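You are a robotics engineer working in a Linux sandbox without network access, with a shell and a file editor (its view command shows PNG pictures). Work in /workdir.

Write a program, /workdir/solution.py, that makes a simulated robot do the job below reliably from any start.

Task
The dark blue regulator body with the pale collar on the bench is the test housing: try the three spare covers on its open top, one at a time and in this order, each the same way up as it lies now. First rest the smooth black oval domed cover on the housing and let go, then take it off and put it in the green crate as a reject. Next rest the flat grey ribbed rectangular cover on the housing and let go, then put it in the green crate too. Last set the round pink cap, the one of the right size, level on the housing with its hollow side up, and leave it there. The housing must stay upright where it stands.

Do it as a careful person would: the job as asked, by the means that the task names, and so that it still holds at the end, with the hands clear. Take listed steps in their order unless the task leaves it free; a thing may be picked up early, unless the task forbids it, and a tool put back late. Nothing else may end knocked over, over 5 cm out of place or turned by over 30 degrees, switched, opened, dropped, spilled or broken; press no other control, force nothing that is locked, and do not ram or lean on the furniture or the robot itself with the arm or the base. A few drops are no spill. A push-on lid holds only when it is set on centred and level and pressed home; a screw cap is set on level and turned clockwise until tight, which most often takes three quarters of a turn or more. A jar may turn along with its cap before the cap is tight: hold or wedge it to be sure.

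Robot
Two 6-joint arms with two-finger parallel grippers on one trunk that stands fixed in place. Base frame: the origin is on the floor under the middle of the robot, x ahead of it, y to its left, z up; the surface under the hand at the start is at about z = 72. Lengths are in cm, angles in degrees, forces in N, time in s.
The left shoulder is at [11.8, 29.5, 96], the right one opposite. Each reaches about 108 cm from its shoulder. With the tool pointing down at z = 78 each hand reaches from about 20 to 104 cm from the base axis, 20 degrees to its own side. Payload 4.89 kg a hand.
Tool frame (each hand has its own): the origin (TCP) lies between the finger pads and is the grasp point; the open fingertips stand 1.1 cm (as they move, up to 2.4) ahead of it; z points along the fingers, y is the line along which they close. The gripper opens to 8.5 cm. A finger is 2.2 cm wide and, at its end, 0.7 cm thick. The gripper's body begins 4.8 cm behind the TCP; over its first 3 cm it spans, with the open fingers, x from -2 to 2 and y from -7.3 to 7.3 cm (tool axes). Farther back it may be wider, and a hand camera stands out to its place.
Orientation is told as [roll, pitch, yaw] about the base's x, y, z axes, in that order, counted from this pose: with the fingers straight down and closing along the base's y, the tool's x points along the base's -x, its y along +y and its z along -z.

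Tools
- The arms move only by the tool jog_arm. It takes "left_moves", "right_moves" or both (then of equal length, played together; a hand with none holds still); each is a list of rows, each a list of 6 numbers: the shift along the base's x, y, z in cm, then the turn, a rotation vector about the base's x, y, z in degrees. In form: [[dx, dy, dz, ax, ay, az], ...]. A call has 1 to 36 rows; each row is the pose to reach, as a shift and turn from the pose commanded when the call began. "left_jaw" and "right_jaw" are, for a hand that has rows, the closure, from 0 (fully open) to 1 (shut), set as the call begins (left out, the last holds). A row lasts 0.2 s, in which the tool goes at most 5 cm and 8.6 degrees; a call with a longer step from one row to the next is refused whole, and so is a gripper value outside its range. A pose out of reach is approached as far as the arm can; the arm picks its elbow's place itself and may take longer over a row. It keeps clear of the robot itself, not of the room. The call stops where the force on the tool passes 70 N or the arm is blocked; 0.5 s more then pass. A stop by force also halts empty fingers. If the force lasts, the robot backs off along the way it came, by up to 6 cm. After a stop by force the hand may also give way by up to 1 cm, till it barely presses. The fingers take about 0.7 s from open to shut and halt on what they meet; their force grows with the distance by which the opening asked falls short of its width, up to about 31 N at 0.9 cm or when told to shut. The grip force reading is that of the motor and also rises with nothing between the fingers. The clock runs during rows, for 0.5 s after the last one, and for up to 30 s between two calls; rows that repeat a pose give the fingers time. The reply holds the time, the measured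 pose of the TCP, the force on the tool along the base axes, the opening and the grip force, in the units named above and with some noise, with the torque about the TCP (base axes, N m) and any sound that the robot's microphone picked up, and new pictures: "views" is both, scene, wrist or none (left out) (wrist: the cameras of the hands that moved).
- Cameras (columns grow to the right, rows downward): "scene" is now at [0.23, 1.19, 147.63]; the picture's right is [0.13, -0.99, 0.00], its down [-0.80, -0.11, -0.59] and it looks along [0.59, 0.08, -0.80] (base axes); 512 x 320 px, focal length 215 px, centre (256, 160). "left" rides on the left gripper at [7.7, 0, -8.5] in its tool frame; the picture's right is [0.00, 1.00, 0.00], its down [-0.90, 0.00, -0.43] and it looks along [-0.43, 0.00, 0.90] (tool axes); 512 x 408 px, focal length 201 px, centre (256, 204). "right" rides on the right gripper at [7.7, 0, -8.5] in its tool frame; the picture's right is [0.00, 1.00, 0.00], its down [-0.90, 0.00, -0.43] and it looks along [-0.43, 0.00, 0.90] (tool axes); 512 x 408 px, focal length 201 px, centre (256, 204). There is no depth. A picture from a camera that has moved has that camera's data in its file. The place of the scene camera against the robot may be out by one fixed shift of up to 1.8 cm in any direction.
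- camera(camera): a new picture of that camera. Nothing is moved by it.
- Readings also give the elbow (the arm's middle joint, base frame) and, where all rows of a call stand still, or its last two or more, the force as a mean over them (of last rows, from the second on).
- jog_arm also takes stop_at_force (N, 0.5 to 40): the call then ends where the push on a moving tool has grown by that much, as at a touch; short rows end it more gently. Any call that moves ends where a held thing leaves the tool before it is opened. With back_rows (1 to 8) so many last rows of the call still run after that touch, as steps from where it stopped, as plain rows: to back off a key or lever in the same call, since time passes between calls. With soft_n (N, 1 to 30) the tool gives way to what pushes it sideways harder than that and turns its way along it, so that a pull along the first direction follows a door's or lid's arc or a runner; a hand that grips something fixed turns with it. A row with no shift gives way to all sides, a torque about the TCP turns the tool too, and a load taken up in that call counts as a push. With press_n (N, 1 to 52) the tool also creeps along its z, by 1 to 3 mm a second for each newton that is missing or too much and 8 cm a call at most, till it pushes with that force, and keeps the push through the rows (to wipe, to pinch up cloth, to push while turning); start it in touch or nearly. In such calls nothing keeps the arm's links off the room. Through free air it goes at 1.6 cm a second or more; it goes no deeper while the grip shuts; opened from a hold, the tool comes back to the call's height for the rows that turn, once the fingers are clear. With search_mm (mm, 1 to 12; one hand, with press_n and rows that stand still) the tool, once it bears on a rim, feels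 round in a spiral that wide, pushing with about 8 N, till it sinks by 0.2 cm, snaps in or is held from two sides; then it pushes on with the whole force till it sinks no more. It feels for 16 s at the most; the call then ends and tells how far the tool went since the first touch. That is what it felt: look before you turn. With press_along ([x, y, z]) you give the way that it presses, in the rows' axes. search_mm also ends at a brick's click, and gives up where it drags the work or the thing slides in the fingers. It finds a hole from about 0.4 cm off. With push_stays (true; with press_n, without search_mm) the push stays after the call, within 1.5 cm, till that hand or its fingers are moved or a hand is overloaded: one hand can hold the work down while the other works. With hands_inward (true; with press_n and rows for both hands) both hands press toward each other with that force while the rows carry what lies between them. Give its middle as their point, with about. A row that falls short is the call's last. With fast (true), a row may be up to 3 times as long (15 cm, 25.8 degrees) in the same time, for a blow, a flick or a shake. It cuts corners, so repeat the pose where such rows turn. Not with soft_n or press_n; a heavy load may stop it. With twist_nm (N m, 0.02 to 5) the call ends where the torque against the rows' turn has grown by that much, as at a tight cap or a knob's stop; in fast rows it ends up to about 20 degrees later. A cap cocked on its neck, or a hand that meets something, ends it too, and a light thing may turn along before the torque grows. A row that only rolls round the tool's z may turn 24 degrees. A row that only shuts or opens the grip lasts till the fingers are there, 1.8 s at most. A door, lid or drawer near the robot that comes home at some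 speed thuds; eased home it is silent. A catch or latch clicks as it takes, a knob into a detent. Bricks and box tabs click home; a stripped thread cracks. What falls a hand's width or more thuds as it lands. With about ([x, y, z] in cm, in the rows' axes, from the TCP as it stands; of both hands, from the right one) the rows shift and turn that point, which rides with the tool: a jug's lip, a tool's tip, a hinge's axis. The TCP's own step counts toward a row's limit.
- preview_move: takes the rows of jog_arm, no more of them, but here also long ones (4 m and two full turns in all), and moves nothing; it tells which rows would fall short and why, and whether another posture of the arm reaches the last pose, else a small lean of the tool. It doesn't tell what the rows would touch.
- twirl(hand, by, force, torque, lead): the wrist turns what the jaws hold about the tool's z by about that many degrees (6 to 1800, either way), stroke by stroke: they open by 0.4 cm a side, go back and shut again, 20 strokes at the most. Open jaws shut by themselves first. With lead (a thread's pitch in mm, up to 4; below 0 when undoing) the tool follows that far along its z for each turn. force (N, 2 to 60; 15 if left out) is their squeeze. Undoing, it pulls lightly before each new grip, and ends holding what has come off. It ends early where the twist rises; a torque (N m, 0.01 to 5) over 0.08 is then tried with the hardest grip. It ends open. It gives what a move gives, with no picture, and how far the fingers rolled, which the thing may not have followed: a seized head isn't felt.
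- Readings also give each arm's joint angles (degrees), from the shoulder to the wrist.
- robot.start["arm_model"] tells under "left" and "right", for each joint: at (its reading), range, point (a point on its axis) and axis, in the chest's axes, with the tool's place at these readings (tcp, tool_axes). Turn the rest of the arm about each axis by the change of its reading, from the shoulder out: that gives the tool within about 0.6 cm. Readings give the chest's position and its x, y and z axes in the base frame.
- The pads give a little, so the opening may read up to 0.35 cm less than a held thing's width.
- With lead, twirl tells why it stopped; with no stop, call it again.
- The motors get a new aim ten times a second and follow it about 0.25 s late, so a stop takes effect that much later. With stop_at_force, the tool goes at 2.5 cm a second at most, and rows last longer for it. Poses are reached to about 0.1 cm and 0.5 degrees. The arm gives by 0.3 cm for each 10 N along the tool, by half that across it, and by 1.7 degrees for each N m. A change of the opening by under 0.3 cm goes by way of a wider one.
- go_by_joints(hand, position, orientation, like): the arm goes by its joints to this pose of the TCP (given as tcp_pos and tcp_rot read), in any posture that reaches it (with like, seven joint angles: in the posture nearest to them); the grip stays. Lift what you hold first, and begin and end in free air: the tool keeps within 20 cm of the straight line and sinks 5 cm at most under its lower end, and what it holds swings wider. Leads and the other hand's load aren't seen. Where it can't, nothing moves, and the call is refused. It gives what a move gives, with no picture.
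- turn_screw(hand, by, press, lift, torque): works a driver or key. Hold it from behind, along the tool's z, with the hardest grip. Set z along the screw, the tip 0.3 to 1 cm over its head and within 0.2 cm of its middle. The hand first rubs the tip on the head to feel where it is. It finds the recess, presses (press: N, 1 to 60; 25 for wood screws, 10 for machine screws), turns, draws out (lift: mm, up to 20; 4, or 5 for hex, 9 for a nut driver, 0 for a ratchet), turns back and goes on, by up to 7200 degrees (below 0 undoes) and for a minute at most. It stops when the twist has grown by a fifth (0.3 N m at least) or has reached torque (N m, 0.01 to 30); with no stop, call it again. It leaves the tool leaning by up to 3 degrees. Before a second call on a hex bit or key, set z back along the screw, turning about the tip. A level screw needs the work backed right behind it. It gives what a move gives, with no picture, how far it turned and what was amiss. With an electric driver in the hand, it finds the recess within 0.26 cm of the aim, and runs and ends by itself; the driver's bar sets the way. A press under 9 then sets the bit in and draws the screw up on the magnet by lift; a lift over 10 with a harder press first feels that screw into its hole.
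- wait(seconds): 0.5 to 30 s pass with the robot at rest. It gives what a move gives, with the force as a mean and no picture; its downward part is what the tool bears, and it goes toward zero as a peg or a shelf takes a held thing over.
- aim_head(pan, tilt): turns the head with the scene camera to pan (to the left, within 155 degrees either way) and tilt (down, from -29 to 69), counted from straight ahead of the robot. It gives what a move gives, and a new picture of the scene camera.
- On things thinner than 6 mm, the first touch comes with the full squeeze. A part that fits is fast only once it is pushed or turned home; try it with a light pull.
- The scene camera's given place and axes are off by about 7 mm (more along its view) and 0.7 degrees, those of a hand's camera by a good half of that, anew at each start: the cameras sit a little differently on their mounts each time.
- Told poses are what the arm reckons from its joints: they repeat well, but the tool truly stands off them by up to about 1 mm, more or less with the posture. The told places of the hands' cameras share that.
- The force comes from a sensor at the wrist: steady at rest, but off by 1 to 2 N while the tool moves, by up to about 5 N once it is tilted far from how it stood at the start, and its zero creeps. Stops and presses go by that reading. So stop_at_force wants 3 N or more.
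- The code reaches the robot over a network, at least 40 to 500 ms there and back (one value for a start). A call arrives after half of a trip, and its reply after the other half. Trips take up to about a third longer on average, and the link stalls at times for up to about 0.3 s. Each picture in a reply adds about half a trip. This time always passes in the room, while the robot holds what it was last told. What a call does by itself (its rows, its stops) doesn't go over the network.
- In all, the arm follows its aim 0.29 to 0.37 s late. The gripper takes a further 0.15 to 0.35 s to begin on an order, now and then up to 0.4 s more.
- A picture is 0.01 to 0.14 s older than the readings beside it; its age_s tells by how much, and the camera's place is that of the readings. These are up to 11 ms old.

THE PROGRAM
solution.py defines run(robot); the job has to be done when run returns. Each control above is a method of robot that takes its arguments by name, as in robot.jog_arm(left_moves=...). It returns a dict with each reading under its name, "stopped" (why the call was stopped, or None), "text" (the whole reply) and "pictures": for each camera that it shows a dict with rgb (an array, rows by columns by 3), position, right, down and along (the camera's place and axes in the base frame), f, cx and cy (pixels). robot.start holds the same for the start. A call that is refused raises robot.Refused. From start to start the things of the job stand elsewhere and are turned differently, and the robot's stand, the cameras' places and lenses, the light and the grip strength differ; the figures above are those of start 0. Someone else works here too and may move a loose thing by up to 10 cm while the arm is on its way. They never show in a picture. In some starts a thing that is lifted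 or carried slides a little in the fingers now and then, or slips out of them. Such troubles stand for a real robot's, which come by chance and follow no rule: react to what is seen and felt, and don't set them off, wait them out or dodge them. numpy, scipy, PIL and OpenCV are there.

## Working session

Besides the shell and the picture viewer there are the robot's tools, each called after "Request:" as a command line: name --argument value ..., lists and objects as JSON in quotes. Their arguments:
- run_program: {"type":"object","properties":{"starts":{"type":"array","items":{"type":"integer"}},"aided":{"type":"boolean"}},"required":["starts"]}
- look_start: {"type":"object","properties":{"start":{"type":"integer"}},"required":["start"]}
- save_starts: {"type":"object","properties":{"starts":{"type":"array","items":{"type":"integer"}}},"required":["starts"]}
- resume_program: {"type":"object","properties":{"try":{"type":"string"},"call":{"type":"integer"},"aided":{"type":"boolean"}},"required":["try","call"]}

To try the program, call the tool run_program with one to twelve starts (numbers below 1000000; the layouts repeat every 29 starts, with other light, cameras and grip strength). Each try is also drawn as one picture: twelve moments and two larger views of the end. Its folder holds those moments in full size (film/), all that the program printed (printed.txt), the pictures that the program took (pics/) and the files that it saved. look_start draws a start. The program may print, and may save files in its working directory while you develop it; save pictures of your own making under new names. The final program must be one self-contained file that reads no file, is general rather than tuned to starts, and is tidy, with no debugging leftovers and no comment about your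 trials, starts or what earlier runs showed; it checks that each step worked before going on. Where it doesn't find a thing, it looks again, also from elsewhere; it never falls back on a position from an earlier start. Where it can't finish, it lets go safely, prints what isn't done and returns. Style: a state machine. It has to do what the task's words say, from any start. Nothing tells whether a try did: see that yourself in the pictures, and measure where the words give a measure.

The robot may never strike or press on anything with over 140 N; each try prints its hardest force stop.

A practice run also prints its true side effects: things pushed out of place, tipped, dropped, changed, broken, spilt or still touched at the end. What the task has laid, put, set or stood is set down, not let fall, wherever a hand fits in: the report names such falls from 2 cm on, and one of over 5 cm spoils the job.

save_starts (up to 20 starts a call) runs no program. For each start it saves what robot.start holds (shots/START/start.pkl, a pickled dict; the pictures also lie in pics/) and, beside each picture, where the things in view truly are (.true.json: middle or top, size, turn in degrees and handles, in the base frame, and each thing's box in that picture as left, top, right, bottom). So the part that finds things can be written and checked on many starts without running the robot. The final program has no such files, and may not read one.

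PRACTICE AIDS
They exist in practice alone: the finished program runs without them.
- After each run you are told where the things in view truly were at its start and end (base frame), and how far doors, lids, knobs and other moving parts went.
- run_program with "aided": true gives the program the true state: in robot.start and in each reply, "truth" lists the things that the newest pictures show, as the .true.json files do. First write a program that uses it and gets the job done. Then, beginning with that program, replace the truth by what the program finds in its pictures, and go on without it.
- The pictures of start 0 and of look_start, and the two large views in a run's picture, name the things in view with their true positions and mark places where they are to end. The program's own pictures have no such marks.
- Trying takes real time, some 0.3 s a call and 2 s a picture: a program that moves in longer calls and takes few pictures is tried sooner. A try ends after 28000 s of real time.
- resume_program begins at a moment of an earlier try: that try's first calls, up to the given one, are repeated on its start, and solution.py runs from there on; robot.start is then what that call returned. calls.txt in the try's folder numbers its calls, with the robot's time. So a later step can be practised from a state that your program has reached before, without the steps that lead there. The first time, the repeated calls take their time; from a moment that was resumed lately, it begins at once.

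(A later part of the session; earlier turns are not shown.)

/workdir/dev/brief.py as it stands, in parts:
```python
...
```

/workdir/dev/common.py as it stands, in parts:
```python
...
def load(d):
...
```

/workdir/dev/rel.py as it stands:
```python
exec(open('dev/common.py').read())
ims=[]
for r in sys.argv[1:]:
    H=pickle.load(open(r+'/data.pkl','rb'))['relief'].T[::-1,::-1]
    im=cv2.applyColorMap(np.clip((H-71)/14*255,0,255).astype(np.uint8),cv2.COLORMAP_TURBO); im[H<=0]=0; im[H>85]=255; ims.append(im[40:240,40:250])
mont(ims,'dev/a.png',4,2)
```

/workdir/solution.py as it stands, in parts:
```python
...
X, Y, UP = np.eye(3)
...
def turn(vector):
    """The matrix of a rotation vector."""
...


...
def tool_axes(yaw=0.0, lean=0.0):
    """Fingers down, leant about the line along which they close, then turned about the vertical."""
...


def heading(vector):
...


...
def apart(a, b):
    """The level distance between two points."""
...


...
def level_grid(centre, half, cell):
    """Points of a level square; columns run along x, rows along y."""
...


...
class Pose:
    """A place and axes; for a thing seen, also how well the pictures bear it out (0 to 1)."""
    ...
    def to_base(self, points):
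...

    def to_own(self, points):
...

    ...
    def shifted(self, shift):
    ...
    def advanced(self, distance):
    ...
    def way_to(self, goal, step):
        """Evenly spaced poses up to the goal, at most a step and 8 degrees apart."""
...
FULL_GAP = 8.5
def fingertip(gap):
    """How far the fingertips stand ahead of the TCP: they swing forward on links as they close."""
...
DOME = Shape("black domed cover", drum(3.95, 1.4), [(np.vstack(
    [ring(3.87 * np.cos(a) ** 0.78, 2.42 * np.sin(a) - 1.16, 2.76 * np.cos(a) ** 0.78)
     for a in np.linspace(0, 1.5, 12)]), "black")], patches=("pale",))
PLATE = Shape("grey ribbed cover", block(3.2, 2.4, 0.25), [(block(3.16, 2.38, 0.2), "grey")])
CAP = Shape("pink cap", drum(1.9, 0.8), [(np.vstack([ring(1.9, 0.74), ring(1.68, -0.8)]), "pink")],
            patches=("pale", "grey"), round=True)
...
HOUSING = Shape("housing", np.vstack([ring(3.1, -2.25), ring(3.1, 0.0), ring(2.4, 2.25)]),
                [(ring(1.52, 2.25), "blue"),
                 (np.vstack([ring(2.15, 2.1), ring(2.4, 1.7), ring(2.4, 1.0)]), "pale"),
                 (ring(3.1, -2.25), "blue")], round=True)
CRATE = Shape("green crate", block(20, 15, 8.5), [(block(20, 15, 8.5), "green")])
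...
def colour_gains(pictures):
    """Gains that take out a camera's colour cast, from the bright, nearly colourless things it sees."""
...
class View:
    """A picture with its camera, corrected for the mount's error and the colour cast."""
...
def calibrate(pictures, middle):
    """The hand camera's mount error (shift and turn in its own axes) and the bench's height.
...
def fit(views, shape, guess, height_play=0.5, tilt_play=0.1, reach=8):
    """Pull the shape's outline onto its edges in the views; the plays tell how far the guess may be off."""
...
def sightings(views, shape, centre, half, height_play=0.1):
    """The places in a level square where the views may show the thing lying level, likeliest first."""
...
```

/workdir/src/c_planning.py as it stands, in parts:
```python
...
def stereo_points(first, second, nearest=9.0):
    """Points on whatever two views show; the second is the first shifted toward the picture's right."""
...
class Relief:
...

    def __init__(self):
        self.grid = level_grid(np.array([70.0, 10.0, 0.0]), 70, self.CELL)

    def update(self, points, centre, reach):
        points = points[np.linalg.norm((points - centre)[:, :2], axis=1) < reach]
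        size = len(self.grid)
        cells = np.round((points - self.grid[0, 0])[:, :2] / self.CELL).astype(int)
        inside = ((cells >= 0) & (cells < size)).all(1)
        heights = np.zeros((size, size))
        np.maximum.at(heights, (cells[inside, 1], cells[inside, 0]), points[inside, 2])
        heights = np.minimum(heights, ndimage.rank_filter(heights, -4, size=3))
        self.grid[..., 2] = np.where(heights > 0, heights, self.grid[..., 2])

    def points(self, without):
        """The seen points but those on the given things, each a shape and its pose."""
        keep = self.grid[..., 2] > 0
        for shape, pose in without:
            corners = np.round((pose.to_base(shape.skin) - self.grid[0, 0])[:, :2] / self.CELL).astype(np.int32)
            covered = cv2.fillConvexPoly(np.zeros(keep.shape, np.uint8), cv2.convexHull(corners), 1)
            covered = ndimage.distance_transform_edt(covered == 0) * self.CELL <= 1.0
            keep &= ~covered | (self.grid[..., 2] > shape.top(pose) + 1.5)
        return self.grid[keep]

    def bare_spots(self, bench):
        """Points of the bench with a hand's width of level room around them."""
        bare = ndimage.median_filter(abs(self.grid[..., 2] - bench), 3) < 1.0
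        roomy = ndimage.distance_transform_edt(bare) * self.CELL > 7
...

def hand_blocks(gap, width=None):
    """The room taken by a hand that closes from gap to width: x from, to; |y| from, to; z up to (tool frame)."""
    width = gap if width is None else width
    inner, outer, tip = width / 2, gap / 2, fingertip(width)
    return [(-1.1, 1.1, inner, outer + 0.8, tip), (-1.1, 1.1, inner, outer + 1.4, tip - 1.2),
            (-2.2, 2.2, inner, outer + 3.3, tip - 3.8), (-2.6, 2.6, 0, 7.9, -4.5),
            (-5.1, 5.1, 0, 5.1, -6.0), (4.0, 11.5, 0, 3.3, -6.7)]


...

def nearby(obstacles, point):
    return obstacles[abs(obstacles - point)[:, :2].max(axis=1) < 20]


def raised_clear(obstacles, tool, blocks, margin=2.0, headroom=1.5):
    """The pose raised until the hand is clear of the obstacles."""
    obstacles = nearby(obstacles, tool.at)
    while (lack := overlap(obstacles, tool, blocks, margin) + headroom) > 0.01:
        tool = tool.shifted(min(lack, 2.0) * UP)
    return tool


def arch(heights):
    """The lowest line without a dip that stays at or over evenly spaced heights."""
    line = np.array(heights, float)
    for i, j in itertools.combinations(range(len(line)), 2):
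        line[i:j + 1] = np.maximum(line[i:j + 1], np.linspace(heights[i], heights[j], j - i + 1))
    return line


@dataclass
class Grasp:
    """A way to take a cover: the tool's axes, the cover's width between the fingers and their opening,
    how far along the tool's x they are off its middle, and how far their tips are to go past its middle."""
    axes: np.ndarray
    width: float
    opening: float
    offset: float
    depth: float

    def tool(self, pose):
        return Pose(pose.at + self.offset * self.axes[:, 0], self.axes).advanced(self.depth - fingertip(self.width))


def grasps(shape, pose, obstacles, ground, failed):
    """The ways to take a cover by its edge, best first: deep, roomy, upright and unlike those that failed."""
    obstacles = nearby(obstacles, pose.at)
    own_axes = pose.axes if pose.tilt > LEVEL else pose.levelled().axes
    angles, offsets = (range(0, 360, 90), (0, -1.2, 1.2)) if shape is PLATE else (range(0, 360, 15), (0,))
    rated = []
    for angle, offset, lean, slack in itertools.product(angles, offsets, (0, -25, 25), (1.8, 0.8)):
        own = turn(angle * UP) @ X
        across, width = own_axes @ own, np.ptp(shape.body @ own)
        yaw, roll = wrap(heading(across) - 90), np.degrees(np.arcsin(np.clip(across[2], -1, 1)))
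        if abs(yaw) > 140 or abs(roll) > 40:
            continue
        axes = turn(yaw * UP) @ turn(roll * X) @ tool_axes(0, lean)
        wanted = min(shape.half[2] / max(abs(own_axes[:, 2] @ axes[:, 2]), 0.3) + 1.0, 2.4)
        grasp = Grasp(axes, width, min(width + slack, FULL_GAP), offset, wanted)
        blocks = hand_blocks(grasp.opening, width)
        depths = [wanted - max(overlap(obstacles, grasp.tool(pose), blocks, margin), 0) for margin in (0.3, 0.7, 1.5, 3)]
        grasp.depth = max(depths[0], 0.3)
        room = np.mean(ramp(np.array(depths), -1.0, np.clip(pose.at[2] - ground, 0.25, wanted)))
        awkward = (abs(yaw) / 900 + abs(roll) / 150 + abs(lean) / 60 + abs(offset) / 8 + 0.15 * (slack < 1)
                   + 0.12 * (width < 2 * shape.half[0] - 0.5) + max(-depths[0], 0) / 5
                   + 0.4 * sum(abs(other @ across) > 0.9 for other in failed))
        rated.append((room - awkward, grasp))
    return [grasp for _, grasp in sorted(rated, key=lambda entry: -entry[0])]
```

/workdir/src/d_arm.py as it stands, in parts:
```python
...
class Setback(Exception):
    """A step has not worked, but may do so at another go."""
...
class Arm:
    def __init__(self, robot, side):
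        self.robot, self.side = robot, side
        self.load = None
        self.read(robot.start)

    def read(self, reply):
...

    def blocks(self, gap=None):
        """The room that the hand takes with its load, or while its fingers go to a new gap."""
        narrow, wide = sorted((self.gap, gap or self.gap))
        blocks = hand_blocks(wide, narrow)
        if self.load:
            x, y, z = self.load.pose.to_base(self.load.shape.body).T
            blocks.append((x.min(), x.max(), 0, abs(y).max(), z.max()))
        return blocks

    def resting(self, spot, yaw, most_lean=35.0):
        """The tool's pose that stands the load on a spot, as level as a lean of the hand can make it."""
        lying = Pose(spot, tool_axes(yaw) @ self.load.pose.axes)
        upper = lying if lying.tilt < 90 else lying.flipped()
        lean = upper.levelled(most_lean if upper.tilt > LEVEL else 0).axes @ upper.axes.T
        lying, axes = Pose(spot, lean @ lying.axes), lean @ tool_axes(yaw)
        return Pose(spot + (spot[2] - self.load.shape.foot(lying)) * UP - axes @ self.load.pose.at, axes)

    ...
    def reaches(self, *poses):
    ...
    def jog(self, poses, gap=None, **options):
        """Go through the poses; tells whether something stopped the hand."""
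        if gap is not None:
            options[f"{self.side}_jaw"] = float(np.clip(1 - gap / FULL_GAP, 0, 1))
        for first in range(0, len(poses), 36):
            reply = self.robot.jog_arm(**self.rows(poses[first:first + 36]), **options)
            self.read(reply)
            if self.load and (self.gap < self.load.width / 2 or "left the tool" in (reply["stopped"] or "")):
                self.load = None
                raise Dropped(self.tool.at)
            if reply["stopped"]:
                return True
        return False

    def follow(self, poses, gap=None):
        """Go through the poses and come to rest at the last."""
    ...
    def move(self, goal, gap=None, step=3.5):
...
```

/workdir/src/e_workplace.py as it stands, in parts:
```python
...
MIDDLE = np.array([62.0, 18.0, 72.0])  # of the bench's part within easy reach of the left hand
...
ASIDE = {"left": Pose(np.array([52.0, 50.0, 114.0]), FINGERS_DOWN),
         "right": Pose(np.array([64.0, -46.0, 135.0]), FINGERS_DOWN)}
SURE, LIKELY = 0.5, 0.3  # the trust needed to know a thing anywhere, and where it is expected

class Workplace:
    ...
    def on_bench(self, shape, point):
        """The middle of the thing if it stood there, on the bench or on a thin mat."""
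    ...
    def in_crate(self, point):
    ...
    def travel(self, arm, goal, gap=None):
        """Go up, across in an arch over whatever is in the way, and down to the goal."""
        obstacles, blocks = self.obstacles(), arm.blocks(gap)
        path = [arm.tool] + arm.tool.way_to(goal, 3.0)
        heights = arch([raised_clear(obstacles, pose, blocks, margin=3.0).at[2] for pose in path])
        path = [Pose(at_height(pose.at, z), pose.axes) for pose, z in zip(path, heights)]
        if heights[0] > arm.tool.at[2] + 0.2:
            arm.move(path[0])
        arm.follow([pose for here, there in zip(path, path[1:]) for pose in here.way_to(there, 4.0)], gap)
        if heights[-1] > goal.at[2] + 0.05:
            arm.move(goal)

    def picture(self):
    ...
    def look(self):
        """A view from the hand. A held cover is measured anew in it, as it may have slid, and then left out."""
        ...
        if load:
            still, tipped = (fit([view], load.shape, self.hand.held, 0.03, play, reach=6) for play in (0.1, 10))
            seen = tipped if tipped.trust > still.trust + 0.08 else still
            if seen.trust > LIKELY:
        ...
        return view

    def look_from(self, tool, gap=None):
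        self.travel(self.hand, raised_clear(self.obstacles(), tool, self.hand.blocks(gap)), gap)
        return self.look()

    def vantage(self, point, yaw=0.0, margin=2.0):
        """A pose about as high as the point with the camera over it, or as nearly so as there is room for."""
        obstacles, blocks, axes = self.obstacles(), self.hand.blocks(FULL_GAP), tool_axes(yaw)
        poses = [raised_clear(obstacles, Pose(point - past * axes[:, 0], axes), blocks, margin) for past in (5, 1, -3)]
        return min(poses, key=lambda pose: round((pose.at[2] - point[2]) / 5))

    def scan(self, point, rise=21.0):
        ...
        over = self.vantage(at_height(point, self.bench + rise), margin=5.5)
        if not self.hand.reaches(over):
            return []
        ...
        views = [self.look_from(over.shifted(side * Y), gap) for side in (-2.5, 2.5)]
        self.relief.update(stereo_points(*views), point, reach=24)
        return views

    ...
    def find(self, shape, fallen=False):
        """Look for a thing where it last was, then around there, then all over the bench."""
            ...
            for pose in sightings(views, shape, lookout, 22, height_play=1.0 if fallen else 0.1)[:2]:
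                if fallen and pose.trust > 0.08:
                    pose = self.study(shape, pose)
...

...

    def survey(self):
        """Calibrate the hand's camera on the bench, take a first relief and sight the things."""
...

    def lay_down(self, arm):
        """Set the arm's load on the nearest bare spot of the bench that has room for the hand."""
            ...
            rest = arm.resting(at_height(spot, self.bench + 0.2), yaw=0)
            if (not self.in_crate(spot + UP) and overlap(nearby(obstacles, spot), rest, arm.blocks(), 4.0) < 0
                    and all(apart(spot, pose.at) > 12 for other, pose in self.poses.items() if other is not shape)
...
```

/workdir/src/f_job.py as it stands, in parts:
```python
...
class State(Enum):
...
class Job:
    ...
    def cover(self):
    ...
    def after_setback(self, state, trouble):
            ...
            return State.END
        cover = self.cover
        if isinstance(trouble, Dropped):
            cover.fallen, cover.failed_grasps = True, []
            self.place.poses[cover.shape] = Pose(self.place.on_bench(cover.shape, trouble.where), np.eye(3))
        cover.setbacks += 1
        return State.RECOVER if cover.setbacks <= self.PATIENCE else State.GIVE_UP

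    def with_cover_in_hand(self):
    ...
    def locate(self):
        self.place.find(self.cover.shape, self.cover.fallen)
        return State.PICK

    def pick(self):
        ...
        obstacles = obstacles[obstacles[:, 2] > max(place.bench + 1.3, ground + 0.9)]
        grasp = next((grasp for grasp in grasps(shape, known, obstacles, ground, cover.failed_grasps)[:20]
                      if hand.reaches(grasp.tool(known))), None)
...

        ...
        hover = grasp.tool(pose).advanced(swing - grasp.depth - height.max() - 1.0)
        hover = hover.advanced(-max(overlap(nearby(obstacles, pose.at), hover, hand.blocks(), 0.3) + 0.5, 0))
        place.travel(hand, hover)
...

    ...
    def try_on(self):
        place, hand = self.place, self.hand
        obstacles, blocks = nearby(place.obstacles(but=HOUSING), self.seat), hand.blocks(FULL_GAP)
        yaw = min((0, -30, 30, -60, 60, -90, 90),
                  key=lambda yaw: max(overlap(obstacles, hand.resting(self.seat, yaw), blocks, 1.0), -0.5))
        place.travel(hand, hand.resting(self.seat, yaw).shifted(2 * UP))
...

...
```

View /workdir/dev/a.png

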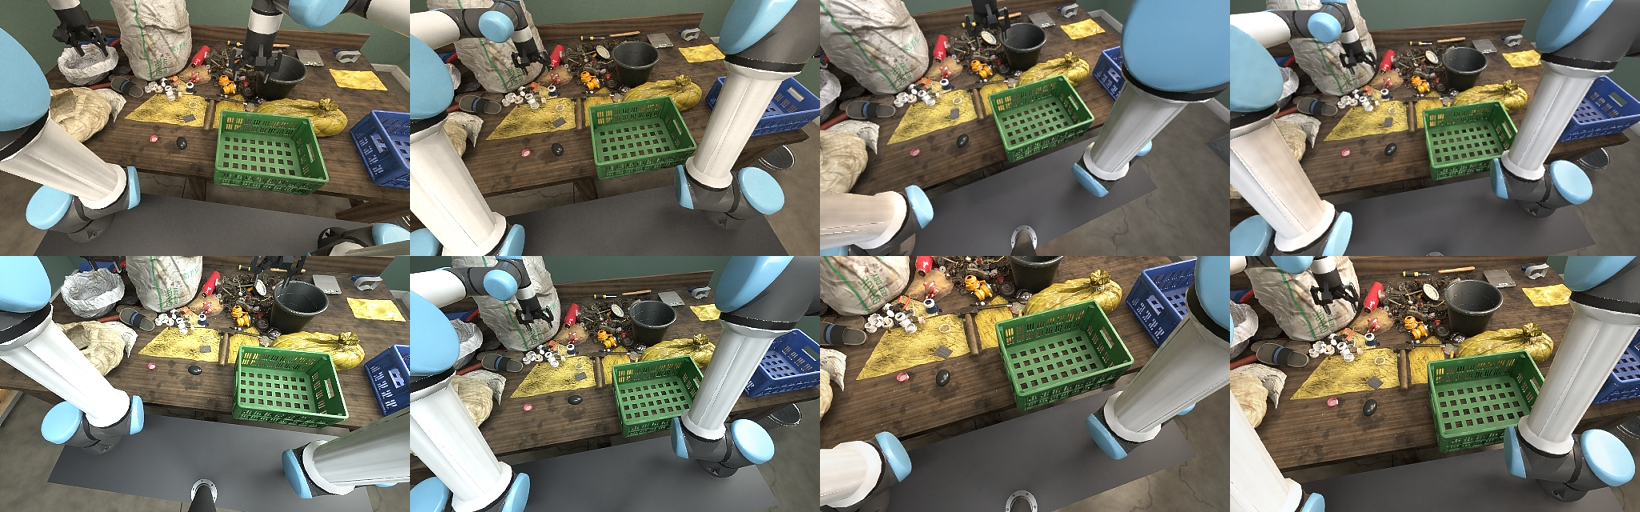

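```bash
cd /workdir && python - <<'E'
def edit(f,*pairs):
    s=open(f).read()
    for a,b in pairs:
        assert a in s,(f,a); s=s.replace(a,b)
    open(f,'w').write(s)
open('dev/edit.py','w').write('''def edit(f,*pairs):
    s=open(f).read()
    for a,b in pairs:
        if isinstance(a,tuple): i=s.index(a[0]); j=s.index(a[1],i) if a[1] else len(s); s=s[:i]+b+s[j:]
        else: assert a in s,(f,a); s=s.replace(a,b)
    open(f,'w').write(s)
''')
exec(open('dev/edit.py').read())
edit('src/c_planning.py',
(("def hand_blocks(","def arch("),'''def nearby(obstacles, point):
    return obstacles[abs(obstacles - point)[:, :2].max(axis=1) < 30]


class Bulk:
    """The room taken by a wrist, its hand with the fingers anywhere between two gaps, and points that it holds."""
    WRIST_RADIUS = 5.8

    def __init__(self, model, narrow, wide, held=None):
        joints, left, tcp = np.array(model["point"]), np.array(model["axis"][1]), np.array(model["tcp"])
        last_axis = np.array(model["axis"][6])
        centre = tcp + (joints[5] - tcp) @ last_axis * last_axis
        self.base, self.hand_length, self.wrist_length = joints[0], *np.linalg.norm([centre - tcp, centre - joints[5]], axis=1)
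        self.hand_aside, self.forearm_aside = (centre - joints[0]) @ left, (joints[4] - joints[5]) @ left
        inner, outer, tip = narrow / 2, wide / 2, fingertip(narrow)
        # In the tool's frame: x from and to, |y| from and to, and how far ahead in z.
        self.blocks = [(-1.1, 1.1, inner, outer + 0.8, tip), (-1.1, 1.1, inner, outer + 1.4, tip - 1.2),
                       (-2.2, 2.2, inner, outer + 3.3, tip - 3.8), (-2.4, 2.4, 0, 7.7, -4.5),
                       (-4.6, 4.6, 0, 4.8, -6.0), (4.0, 11.5, 0, 3.3, -6.7)]
        if held is not None:
            self.blocks.append((held[:, 0].min(), held[:, 0].max(), 0, abs(held[:, 1]).max(), held[:, 2].max()))

    def wrist(self, tool):
        """Points along the wrist's links, from behind the hand to the end of the forearm."""
        centre = tool.advanced(-self.hand_length).at
        pan = heading(centre - self.base) - np.degrees(np.arcsin(self.hand_aside / max(apart(centre, self.base), 15)))
        left = turn(pan * UP) @ Y
        back = np.cross(left, tool.axes[:, 2])
        knee = centre + self.wrist_length * back / (np.linalg.norm(back) + 1e-9)
        return [centre] + [knee + share * self.forearm_aside * left for share in (0, 0.5, 1)]

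    def overlap(self, obstacles, tool, margin):
        """How far the hand has to draw back to clear the points that come within a margin of its sides."""
        x, y, z = tool.to_own(obstacles).T
        lacks = [ahead - z[(x > x0 - margin) & (x < x1 + margin) & (abs(y) > y0 - margin) & (abs(y) < y1 + margin)]
                 for x0, x1, y0, y1, ahead in self.blocks]
        for point in self.wrist(tool):
            x, y, z = (obstacles - point).T
            lacks.append(z[np.hypot(x, y) < self.WRIST_RADIUS + margin / 2] + self.WRIST_RADIUS)
        return np.concatenate(lacks).max(initial=-np.inf)

    def raised_clear(self, obstacles, tool, margin=3.0, headroom=1.5):
        """The pose raised until the hand is clear of the obstacles."""
        obstacles = nearby(obstacles, tool.at)
        while (lack := self.overlap(obstacles, tool, margin) + headroom) > 0.01:
            tool = tool.shifted(min(lack, 3.0) * UP)
        return tool


'''),
("def grasps(shape,","def grasps(model, shape,"),
("(0, -25, 25)","(0, -12, 12, -25, 25)"),
("        blocks = hand_blocks(grasp.opening, width)\n","        bulk = Bulk(model, width, grasp.opening)\n"),
("overlap(obstacles, grasp.tool(pose), blocks, margin)","bulk.overlap(obstacles, grasp.tool(pose), margin)"),
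(("    def __init__(self):\n        self.grid","    def points("),'''    def __init__(self):
        self.grid = level_grid(np.array([70.0, 10.0, 0.0]), 70, self.CELL)
        self.tall = np.zeros(self.grid.shape[:2])

    def heights(self, points, bench):
        """The top of the points in each cell, without specks; zero where there are none."""
        size = len(self.grid)
        cells = np.round((points - self.grid[0, 0])[:, :2] / self.CELL).astype(int)
        inside = ((cells >= 0) & (cells < size)).all(1)
        heights = np.zeros((size, size))
        np.maximum.at(heights, (cells[inside, 1], cells[inside, 0]), points[inside, 2])
        heights = np.minimum(heights, ndimage.rank_filter(heights, -4, size=3))
        peaks, _ = ndimage.label(heights > bench + 6, np.ones((3, 3)))
        return heights * (np.bincount(peaks.ravel())[peaks] > 20)

    def add_tall(self, points, bench):
        """Keep for good what stands tall, since views from close by miss its upper part."""
        heights = self.heights(points[points[:, 2] < bench + 52], bench)
        self.tall = np.maximum(self.tall, heights * (heights > bench + 10))
        self.grid[..., 2] = np.maximum(self.grid[..., 2], self.tall)

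    def update(self, points, bench, centre, reach):
        heights = self.heights(points[np.linalg.norm((points - centre)[:, :2], axis=1) < reach], bench)
        self.grid[..., 2] = np.maximum(np.where(heights > 0, heights, self.grid[..., 2]), self.tall)

'''))
edit('src/d_arm.py',
("        self.load = None\n        self.read(robot.start)","        self.model, self.load = robot.start[\"arm_model\"][side], None\n        self.read(robot.start)"),
(("    def blocks(","    def resting("),'''    def bulk(self, gap=None):
        """The room that the hand takes with its load, or while its fingers go to a new gap."""
        held = self.load.pose.to_base(self.load.shape.body) if self.load else None
        return Bulk(self.model, *sorted((self.gap, gap or self.gap)), held)

'''),
('"""Go through the poses; tells whether something stopped the hand."""','"""Go through the poses; tells whether a push on the hand stopped it."""'),
('''            if reply["stopped"]:
                return True
''','''            if reply["stopped"]:
                if "force on the tool" not in reply["stopped"]:
                    raise Setback(reply["stopped"])
                return True
'''))
edit('src/e_workplace.py',
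('''        obstacles, blocks = self.obstacles(), arm.blocks(gap)
        path = [arm.tool] + arm.tool.way_to(goal, 3.0)
        heights = arch([raised_clear(obstacles, pose, blocks, margin=3.0).at[2] for pose in path])
''','''        obstacles, bulk = self.obstacles(), arm.bulk(gap)
        path = [arm.tool] + arm.tool.way_to(goal, 3.0)
        margins = [0.4 + min(apart(pose.at, arm.tool.at), apart(pose.at, goal.at), 8) / 3 for pose in path]
        heights = arch([bulk.raised_clear(obstacles, pose, margin).at[2] for pose, margin in zip(path, margins)])
'''),
("raised_clear(self.obstacles(), tool, self.hand.blocks(gap))","self.hand.bulk(gap).raised_clear(self.obstacles(), tool, margin=2.0)"),
("        obstacles, blocks, axes = self.obstacles(), self.hand.blocks(FULL_GAP), tool_axes(yaw)\n        poses = [raised_clear(obstacles, Pose(point - past * axes[:, 0], axes), blocks, margin) for past in (5, 1, -3)]",
 "        obstacles, bulk, axes = self.obstacles(), self.hand.bulk(FULL_GAP), tool_axes(yaw)\n        poses = [bulk.raised_clear(obstacles, Pose(point + axes @ (-past, side, 0), axes), margin)\n                 for side in (0, -6, 6) for past in (5, 1, -3)]"),
("if not self.hand.reaches(over):","if over.at[2] > self.bench + rise + 15 or not self.hand.reaches(over):"),
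("stereo_points(*views), point, reach=24)","stereo_points(*views), self.bench, point, reach=24)"),
("overlap(nearby(obstacles, spot), rest, arm.blocks(), 4.0)","arm.bulk().overlap(nearby(obstacles, spot), rest, 4.0)"),
("still, tipped = (fit([view], load.shape, self.hand.held, 0.03, play, reach=6) for play in (0.1, 10))","still, tipped = (fit([view], load.shape, self.hand.held, *plays, reach=6) for plays in ((0.03, 0.1), (0.3, 10)))"),
(("    def survey(","    def lay_down("),'''    def pictures_from(self, *stations):
        """Pictures from poses in the free air over the middle of the bench: its shift, yaw and lean each."""
        pictures = []
        for x, y, z, yaw, lean in stations:
            self.hand.move(Pose(MIDDLE + (x, y, z), tool_axes(yaw, lean)), FULL_GAP)
            pictures.append(self.picture())
        return pictures

    def survey(self):
        """Calibrate the hand's camera on the bench, take a first relief and sight the things."""
        scenes = [self.robot.aim_head(pan=pan, tilt=55)["pictures"]["scene"] for pan in (15, -15)]
        self.helper.move(ASIDE["right"])
        high = self.pictures_from((0, 12, 46, 0, -60), (0, 2, 46, 0, -60), (-2, 14, 44, 0, 0), (-2, 6, 44, 0, 0))
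        low = self.pictures_from((-7, 2, 28, 0, 0), (-4, 0, 28, 40, -10), (-2, 8, 28, 80, 20), (2, 2, 28, 0, 25),
                                 (-2, -6, 28, -80, 20), (-2, 4, 28, -40, -10), (8, -3, 28, 0, 0), (8, 3, 28, 0, 0))
        calibration = calibrate(low, MIDDLE)
        if calibration is None:
            raise Setback("the bench showed too few marks")
        (self.mount, self.bench), self.gains = calibration, colour_gains(low)
        high, low = ([View(picture, self.mount, self.gains) for picture in pictures] for pictures in (high, low))
        scenes = [View(scene, gains=colour_gains(scenes)) for scene in scenes]
        for left, right in (high[:2], high[2:]):
            self.relief.add_tall(stereo_points(right, left, nearest=20), self.bench)
        self.relief.update(stereo_points(*low[-2:]), self.bench, MIDDLE, reach=55)
        for shape in (CRATE, HOUSING, DOME, PLATE, CAP):
            seen = sightings(scenes if shape is CRATE else low, shape, self.on_bench(shape, MIDDLE), 42)
            if seen and seen[0].trust > FAINT:
                self.poses[shape] = seen[0]

'''),
("SURE, LIKELY = 0.5, 0.3  # the trust needed to know a thing anywhere, and where it is expected","SURE, LIKELY, FAINT = 0.5, 0.3, 0.08  # the trust to know a thing anywhere, or where expected, or to look closer"),
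("pose.trust > 0.08","pose.trust > FAINT"))
edit('src/f_job.py',
("grasps(shape, known,","grasps(hand.model, shape, known,"),
("overlap(nearby(obstacles, pose.at), hover, hand.blocks(), 0.3)","hand.bulk().overlap(nearby(obstacles, pose.at), hover, 0.3)"),
("obstacles, blocks = nearby(place.obstacles(but=HOUSING), self.seat), hand.blocks(FULL_GAP)","obstacles, bulk = nearby(place.obstacles(but=HOUSING), self.seat), hand.bulk(FULL_GAP)"),
("overlap(obstacles, hand.resting(self.seat, yaw), blocks, 1.0)","bulk.overlap(obstacles, hand.resting(self.seat, yaw), 1.0)"),
('''        self.place.find(self.cover.shape, self.cover.fallen)
        return State.PICK
''','''        cover = self.cover
        pose = self.place.find(cover.shape, cover.fallen)
        if cover.tried and self.place.in_crate(pose.at) and len(cover.failed_grasps) >= 3:
            print(f"The {cover.shape.name} fell into the crate and cannot be taken up to be set down properly.")
            return State.NEXT
        return State.PICK
'''))
E
cat src/*.py dev/debug.py > solution.py && python -c "import solution"
```

```text
(no output)
```

Request:
run_program --starts '[1,8,9]' --aided true

```text
start 1: the program ran to its end; ended at 287 s after 160 calls; force stops 0; side effects: none; picture: runs/011_start1/film.png
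truly, at the start (base frame, cm): domed plastic cover middle [40.7, 14.6, 73.4], turned 143.0 degrees; regulator body middle [81.4, 17.2, 74.6], turned -100.0 degrees; crate plastic top [35.5, -24.1, 73.2], turned -90.0 degrees; ribbed plastic cover middle [58.8, 15.7, 72.6], turned -12.0 degrees; bottle cap middle [42.3, 37.0, 72.8], turned -6.0 degrees; yellow sack end middle [66.7, -9.9, 72.2], turned -90.0 degrees; broken plastic housing middle [64.9, -22.0, 73.4], turned 156.0 degrees; green crate middle [35.5, -24.1, 80.5], turned -90.0 degrees; plastic chip middle [70.2, -18.7, 72.9], turned -87.0 degrees; club hammer middle [61.7, 2.0, 73.9], turned -93.0 degrees; cold chisel middle [73.8, -11.6, 73.1], turned -99.0 degrees; pipe bush middle [76.3, -3.4, 73.6], turned -77.0 degrees; cap nut middle [69.6, 3.7, 72.7], turned -79.0 degrees; grey sack end middle [70.3, -29.1, 72.2], turned -90.0 degrees
truly, at the end (base frame, cm): domed plastic cover middle [38.5, -18.1, 74.6], turned 153.0 degrees; regulator body middle [81.4, 17.2, 74.6], turned -99.0 degrees; crate plastic top [35.5, -24.1, 73.2], turned -90.0 degrees; ribbed plastic cover middle [39.1, -30.0, 73.4], turned 90.0 degrees; bottle cap middle [81.4, 17.1, 77.7], turned -25.0 degrees; plastic ring middle [67.4, 12.8, 72.8], turned -96.0 degrees; threaded plastic ring middle [74.0, 22.0, 74.1], turned -1.0 degrees; trodden yellow sack middle [63.9, 27.7, 72.2], turned -90.0 degrees; plastic collar middle [81.4, 17.2, 76.2], turned -99.0 degrees; plastic cap middle [72.0, 27.6, 73.2], turned 146.0 degrees; threaded plastic ring middle [74.6, 29.2, 74.3], turned 3.0 degrees; club hammer middle [61.7, 2.0, 73.9], turned -93.0 degrees; valve spindle middle [82.7, 25.2, 73.2], turned -89.0 degrees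; small pawl middle [76.5, 9.3, 72.2], turned 57.0 degrees; threaded plastic ring middle [78.8, 27.3, 73.0], turned -92.0 degrees; hex nut middle [79.6, 13.6, 72.3], turned -62.0 degrees
truly, parts that move: orange regulator knob turns from 0 (shut) to 90 (open) degrees: 0 at the start, 0 to 0 on the way, 0 at the end; red regulator knob turns from 0 (shut) to 90 (open) degrees: -0 at the start, -0 to -0 on the way, -0 at the end; pliers handle turns from 0 (shut) to 28 (open) degrees: 0 at the start, 0 to 0 on the way, 0 at the end
Done: both rejects were tried and are in the crate, and the pink cap is on the housing.

start 8: the program ran to its end; ended at 272 s after 175 calls; force stops 0; side effects: none; picture: runs/011_start8/film.png
truly, at the start (base frame, cm): domed plastic cover middle [44.2, 14.2, 73.4], turned 75.0 degrees; regulator body middle [81.4, 17.2, 74.6], turned -100.0 degrees; crate plastic top [35.5, -24.1, 73.2], turned -90.0 degrees; ribbed plastic cover middle [56.2, 14.4, 72.6], turned -76.0 degrees; bottle cap middle [48.2, 32.3, 72.8], turned 141.0 degrees; yellow sack end middle [66.7, -9.9, 72.2], turned -90.0 degrees; broken plastic housing middle [64.9, -22.0, 73.4], turned 156.0 degrees; green crate middle [35.5, -24.1, 80.5], turned -90.0 degrees; club hammer middle [61.7, 2.0, 73.9], turned -93.0 degrees; plastic chip middle [70.2, -18.7, 72.9], turned -86.0 degrees; cold chisel middle [73.8, -11.6, 73.1], turned -99.0 degrees; cap nut middle [69.6, 3.7, 72.7], turned -79.0 degrees; pipe bush middle [76.3, -3.4, 73.6], turned -77.0 degrees; trodden yellow sack middle [63.9, 27.7, 72.2], turned -90.0 degrees
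truly, at the end (base frame, cm): domed plastic cover middle [38.5, -18.1, 74.6], turned 101.0 degrees; regulator body middle [81.4, 17.2, 74.6], turned -99.0 degrees; crate plastic top [35.5, -24.1, 73.2], turned -90.0 degrees; ribbed plastic cover middle [38.7, -30.2, 73.4], turned -90.0 degrees; bottle cap middle [81.6, 17.2, 77.7], turned 150.0 degrees; plastic ring middle [67.4, 12.8, 72.8], turned -96.0 degrees; threaded plastic ring middle [74.0, 22.0, 74.1], turned -1.0 degrees; trodden yellow sack middle [63.9, 27.7, 72.2], turned -90.0 degrees; plastic collar middle [81.4, 17.2, 76.2], turned -99.0 degrees; plastic cap middle [72.0, 27.5, 73.2], turned 146.0 degrees; threaded plastic ring middle [74.6, 29.2, 74.3], turned 2.0 degrees; club hammer middle [61.7, 2.0, 73.9], turned -93.0 degrees; valve spindle middle [82.7, 25.2, 73.2], turned -89.0 degrees; small pawl middle [76.5, 9.3, 72.2], turned 57.0 degrees; threaded plastic ring middle [78.8, 27.3, 73.0], turned -92.0 degrees; hex nut middle [79.6, 13.6, 72.3], turned -62.0 degrees
truly, parts that move: red regulator knob turns from 0 (shut) to 90 (open) degrees: -0 at the start, -0 to -0 on the way, -0 at the end; pliers handle turns from 0 (shut) to 28 (open) degrees: 0 at the start, 0 to 0 on the way, 0 at the end
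Setback in PICK: the pink cap was no longer where it had been seen
Done: both rejects were tried and are in the crate, and the pink cap is on the housing.

start 9: the program ran to its end; ended at 426 s after 211 calls; force stops 0; side effects: none; picture: runs/011_start9/film.png
truly, at the start (base frame, cm): domed plastic cover middle [41.1, 6.3, 73.4], turned 148.0 degrees; regulator body middle [81.4, 17.2, 74.6], turned -100.0 degrees; crate plastic top [35.5, -24.1, 73.2], turned -90.0 degrees; ribbed plastic cover middle [54.6, 13.3, 72.6], turned 145.0 degrees; bottle cap middle [44.4, 36.2, 72.8], turned -108.0 degrees; green crate middle [35.5, -24.1, 80.5], turned -90.0 degrees; trodden yellow sack middle [63.9, 27.7, 72.2], turned -90.0 degrees
truly, at the end (base frame, cm): domed plastic cover middle [38.5, -18.1, 74.6], turned -122.0 degrees; regulator body middle [81.4, 17.2, 74.6], turned -99.0 degrees; crate plastic top [35.5, -24.1, 73.2], turned -90.0 degrees; ribbed plastic cover middle [38.4, -30.0, 73.4], turned -180.0 degrees; bottle cap middle [81.5, 17.1, 77.7], turned -108.0 degrees; plastic ring middle [67.4, 13.0, 72.9], turned -96.0 degrees; threaded plastic ring middle [74.0, 22.0, 74.1], turned -1.0 degrees; trodden yellow sack middle [63.9, 27.7, 72.2], turned -90.0 degrees; plastic collar middle [81.4, 17.2, 76.2], turned -99.0 degrees; plastic cap middle [72.0, 27.5, 73.2], turned 146.0 degrees; threaded plastic ring middle [74.6, 29.2, 74.3], turned 2.0 degrees; club hammer middle [61.7, 2.0, 73.9], turned -93.0 degrees; valve spindle middle [82.7, 25.2, 73.2], turned -89.0 degrees; small pawl middle [76.5, 9.3, 72.2], turned 57.0 degrees; threaded plastic ring middle [78.8, 27.3, 73.0], turned -92.0 degrees; hex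 nut middle [79.6, 13.6, 72.3], turned -62.0 degrees
truly, parts that move: orange regulator knob turns from 0 (shut) to 90 (open) degrees: 0 at the start, 0 to 0 on the way, 0 at the end; red regulator knob turns from 0 (shut) to 90 (open) degrees: -0 at the start, -0 to -0 on the way, -0 at the end; pliers handle turns from 0 (shut) to 28 (open) degrees: 0 at the start, 0 to 0 on the way, 0 at the end
Setback in TRY_ON: it slipped out of the fingers
Setback in REJECT: it slipped out of the fingers
Done: both rejects were tried and are in the crate, and the pink cap is on the housing.
```

```bash
cd /workdir && python dev/brief.py runs/011_* | cut -c1-190; python dev/rel.py runs/011_*
```

```text
== runs/011_start1
REJECT grey  t=216 call=123 shot=38 |  held grey ri [ 38.14 -30.13 97.41] tilt 7 trust 0.52 err [-0.46 -0.03 0.71] ttilt 0 slid [ 0.39 -0.05 0.03]
NEXT pink  t=282 call=159 shot=47 | end t 286.7 cpu 14
== runs/011_start8
REJECT black t=124 call=78 shot=27 |  held black d [ 38.63 -18.15 99. ] tilt 11 trust 0.84 err [ 0.03 0.05 -0. ] ttilt 11 slid [-0.01 -0.04 0.01]
PICK pink  t=220 call=137 shot=42 |  !! the pink cap was no longer where it had been seen
NEXT pink  t=268 call=174 shot=53 | end t 272.0 cpu 15
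== runs/011_start9
SURVEY black t=0 call=0 shot=0 |  black d [41.12 6.45 73.62] tilt 0 trust 0.52 err [0.02 0.15 0.22] ttilt 0
TRY_ON grey  t=211 call=104 shot=33 |  stop e tool; the commande [73.17, 16.12, 80.38] [0.1, -0.3, -1.2] 0.08
  |  !! it slipped out of the fingers
LOCATE grey  t=218 call=107 shot=33 |  study from [70.96 15.14 73.13] 0.76 -> grey ri [70.99 15.14 73.3 ] tilt 10 trust 0.84 err [-0.01 0.04 -0. ] ttilt 9
  |  grey ri [70.99 15.14 73.3 ] tilt 10 trust 0.84 err [-0.01 0.04 -0. ] ttilt 9
PICK grey  t=232 call=118 shot=38 |  grip w 4.8 gap 4.81 yaw -12 lean 7 rel [-0.03 -0.02 1.81]
  |  grey ri [71. 15.15 73.3 ] tilt 10 trust 0.85 err [-0.1 -0.05 -2.4 ] ttilt 9
REJECT grey  t=299 call=150 shot=45 |  stop e tool; the commande [38.27, -30.05, 77.75] [0.1, 0.7, -0.6] 0.0
  |  !! it slipped out of the fingers
LOCATE grey  t=313 call=155 shot=46 |  study from [ 38.31 -30.05 73.45] 0.84 -> grey ri [ 38.29 -30.04 73.6 ] tilt 0 trust 0.83 err [-0.11 0.06 0.2 ] ttilt 0
NEXT pink  t=421 call=210 shot=62 | end t 426.1 cpu 26
```

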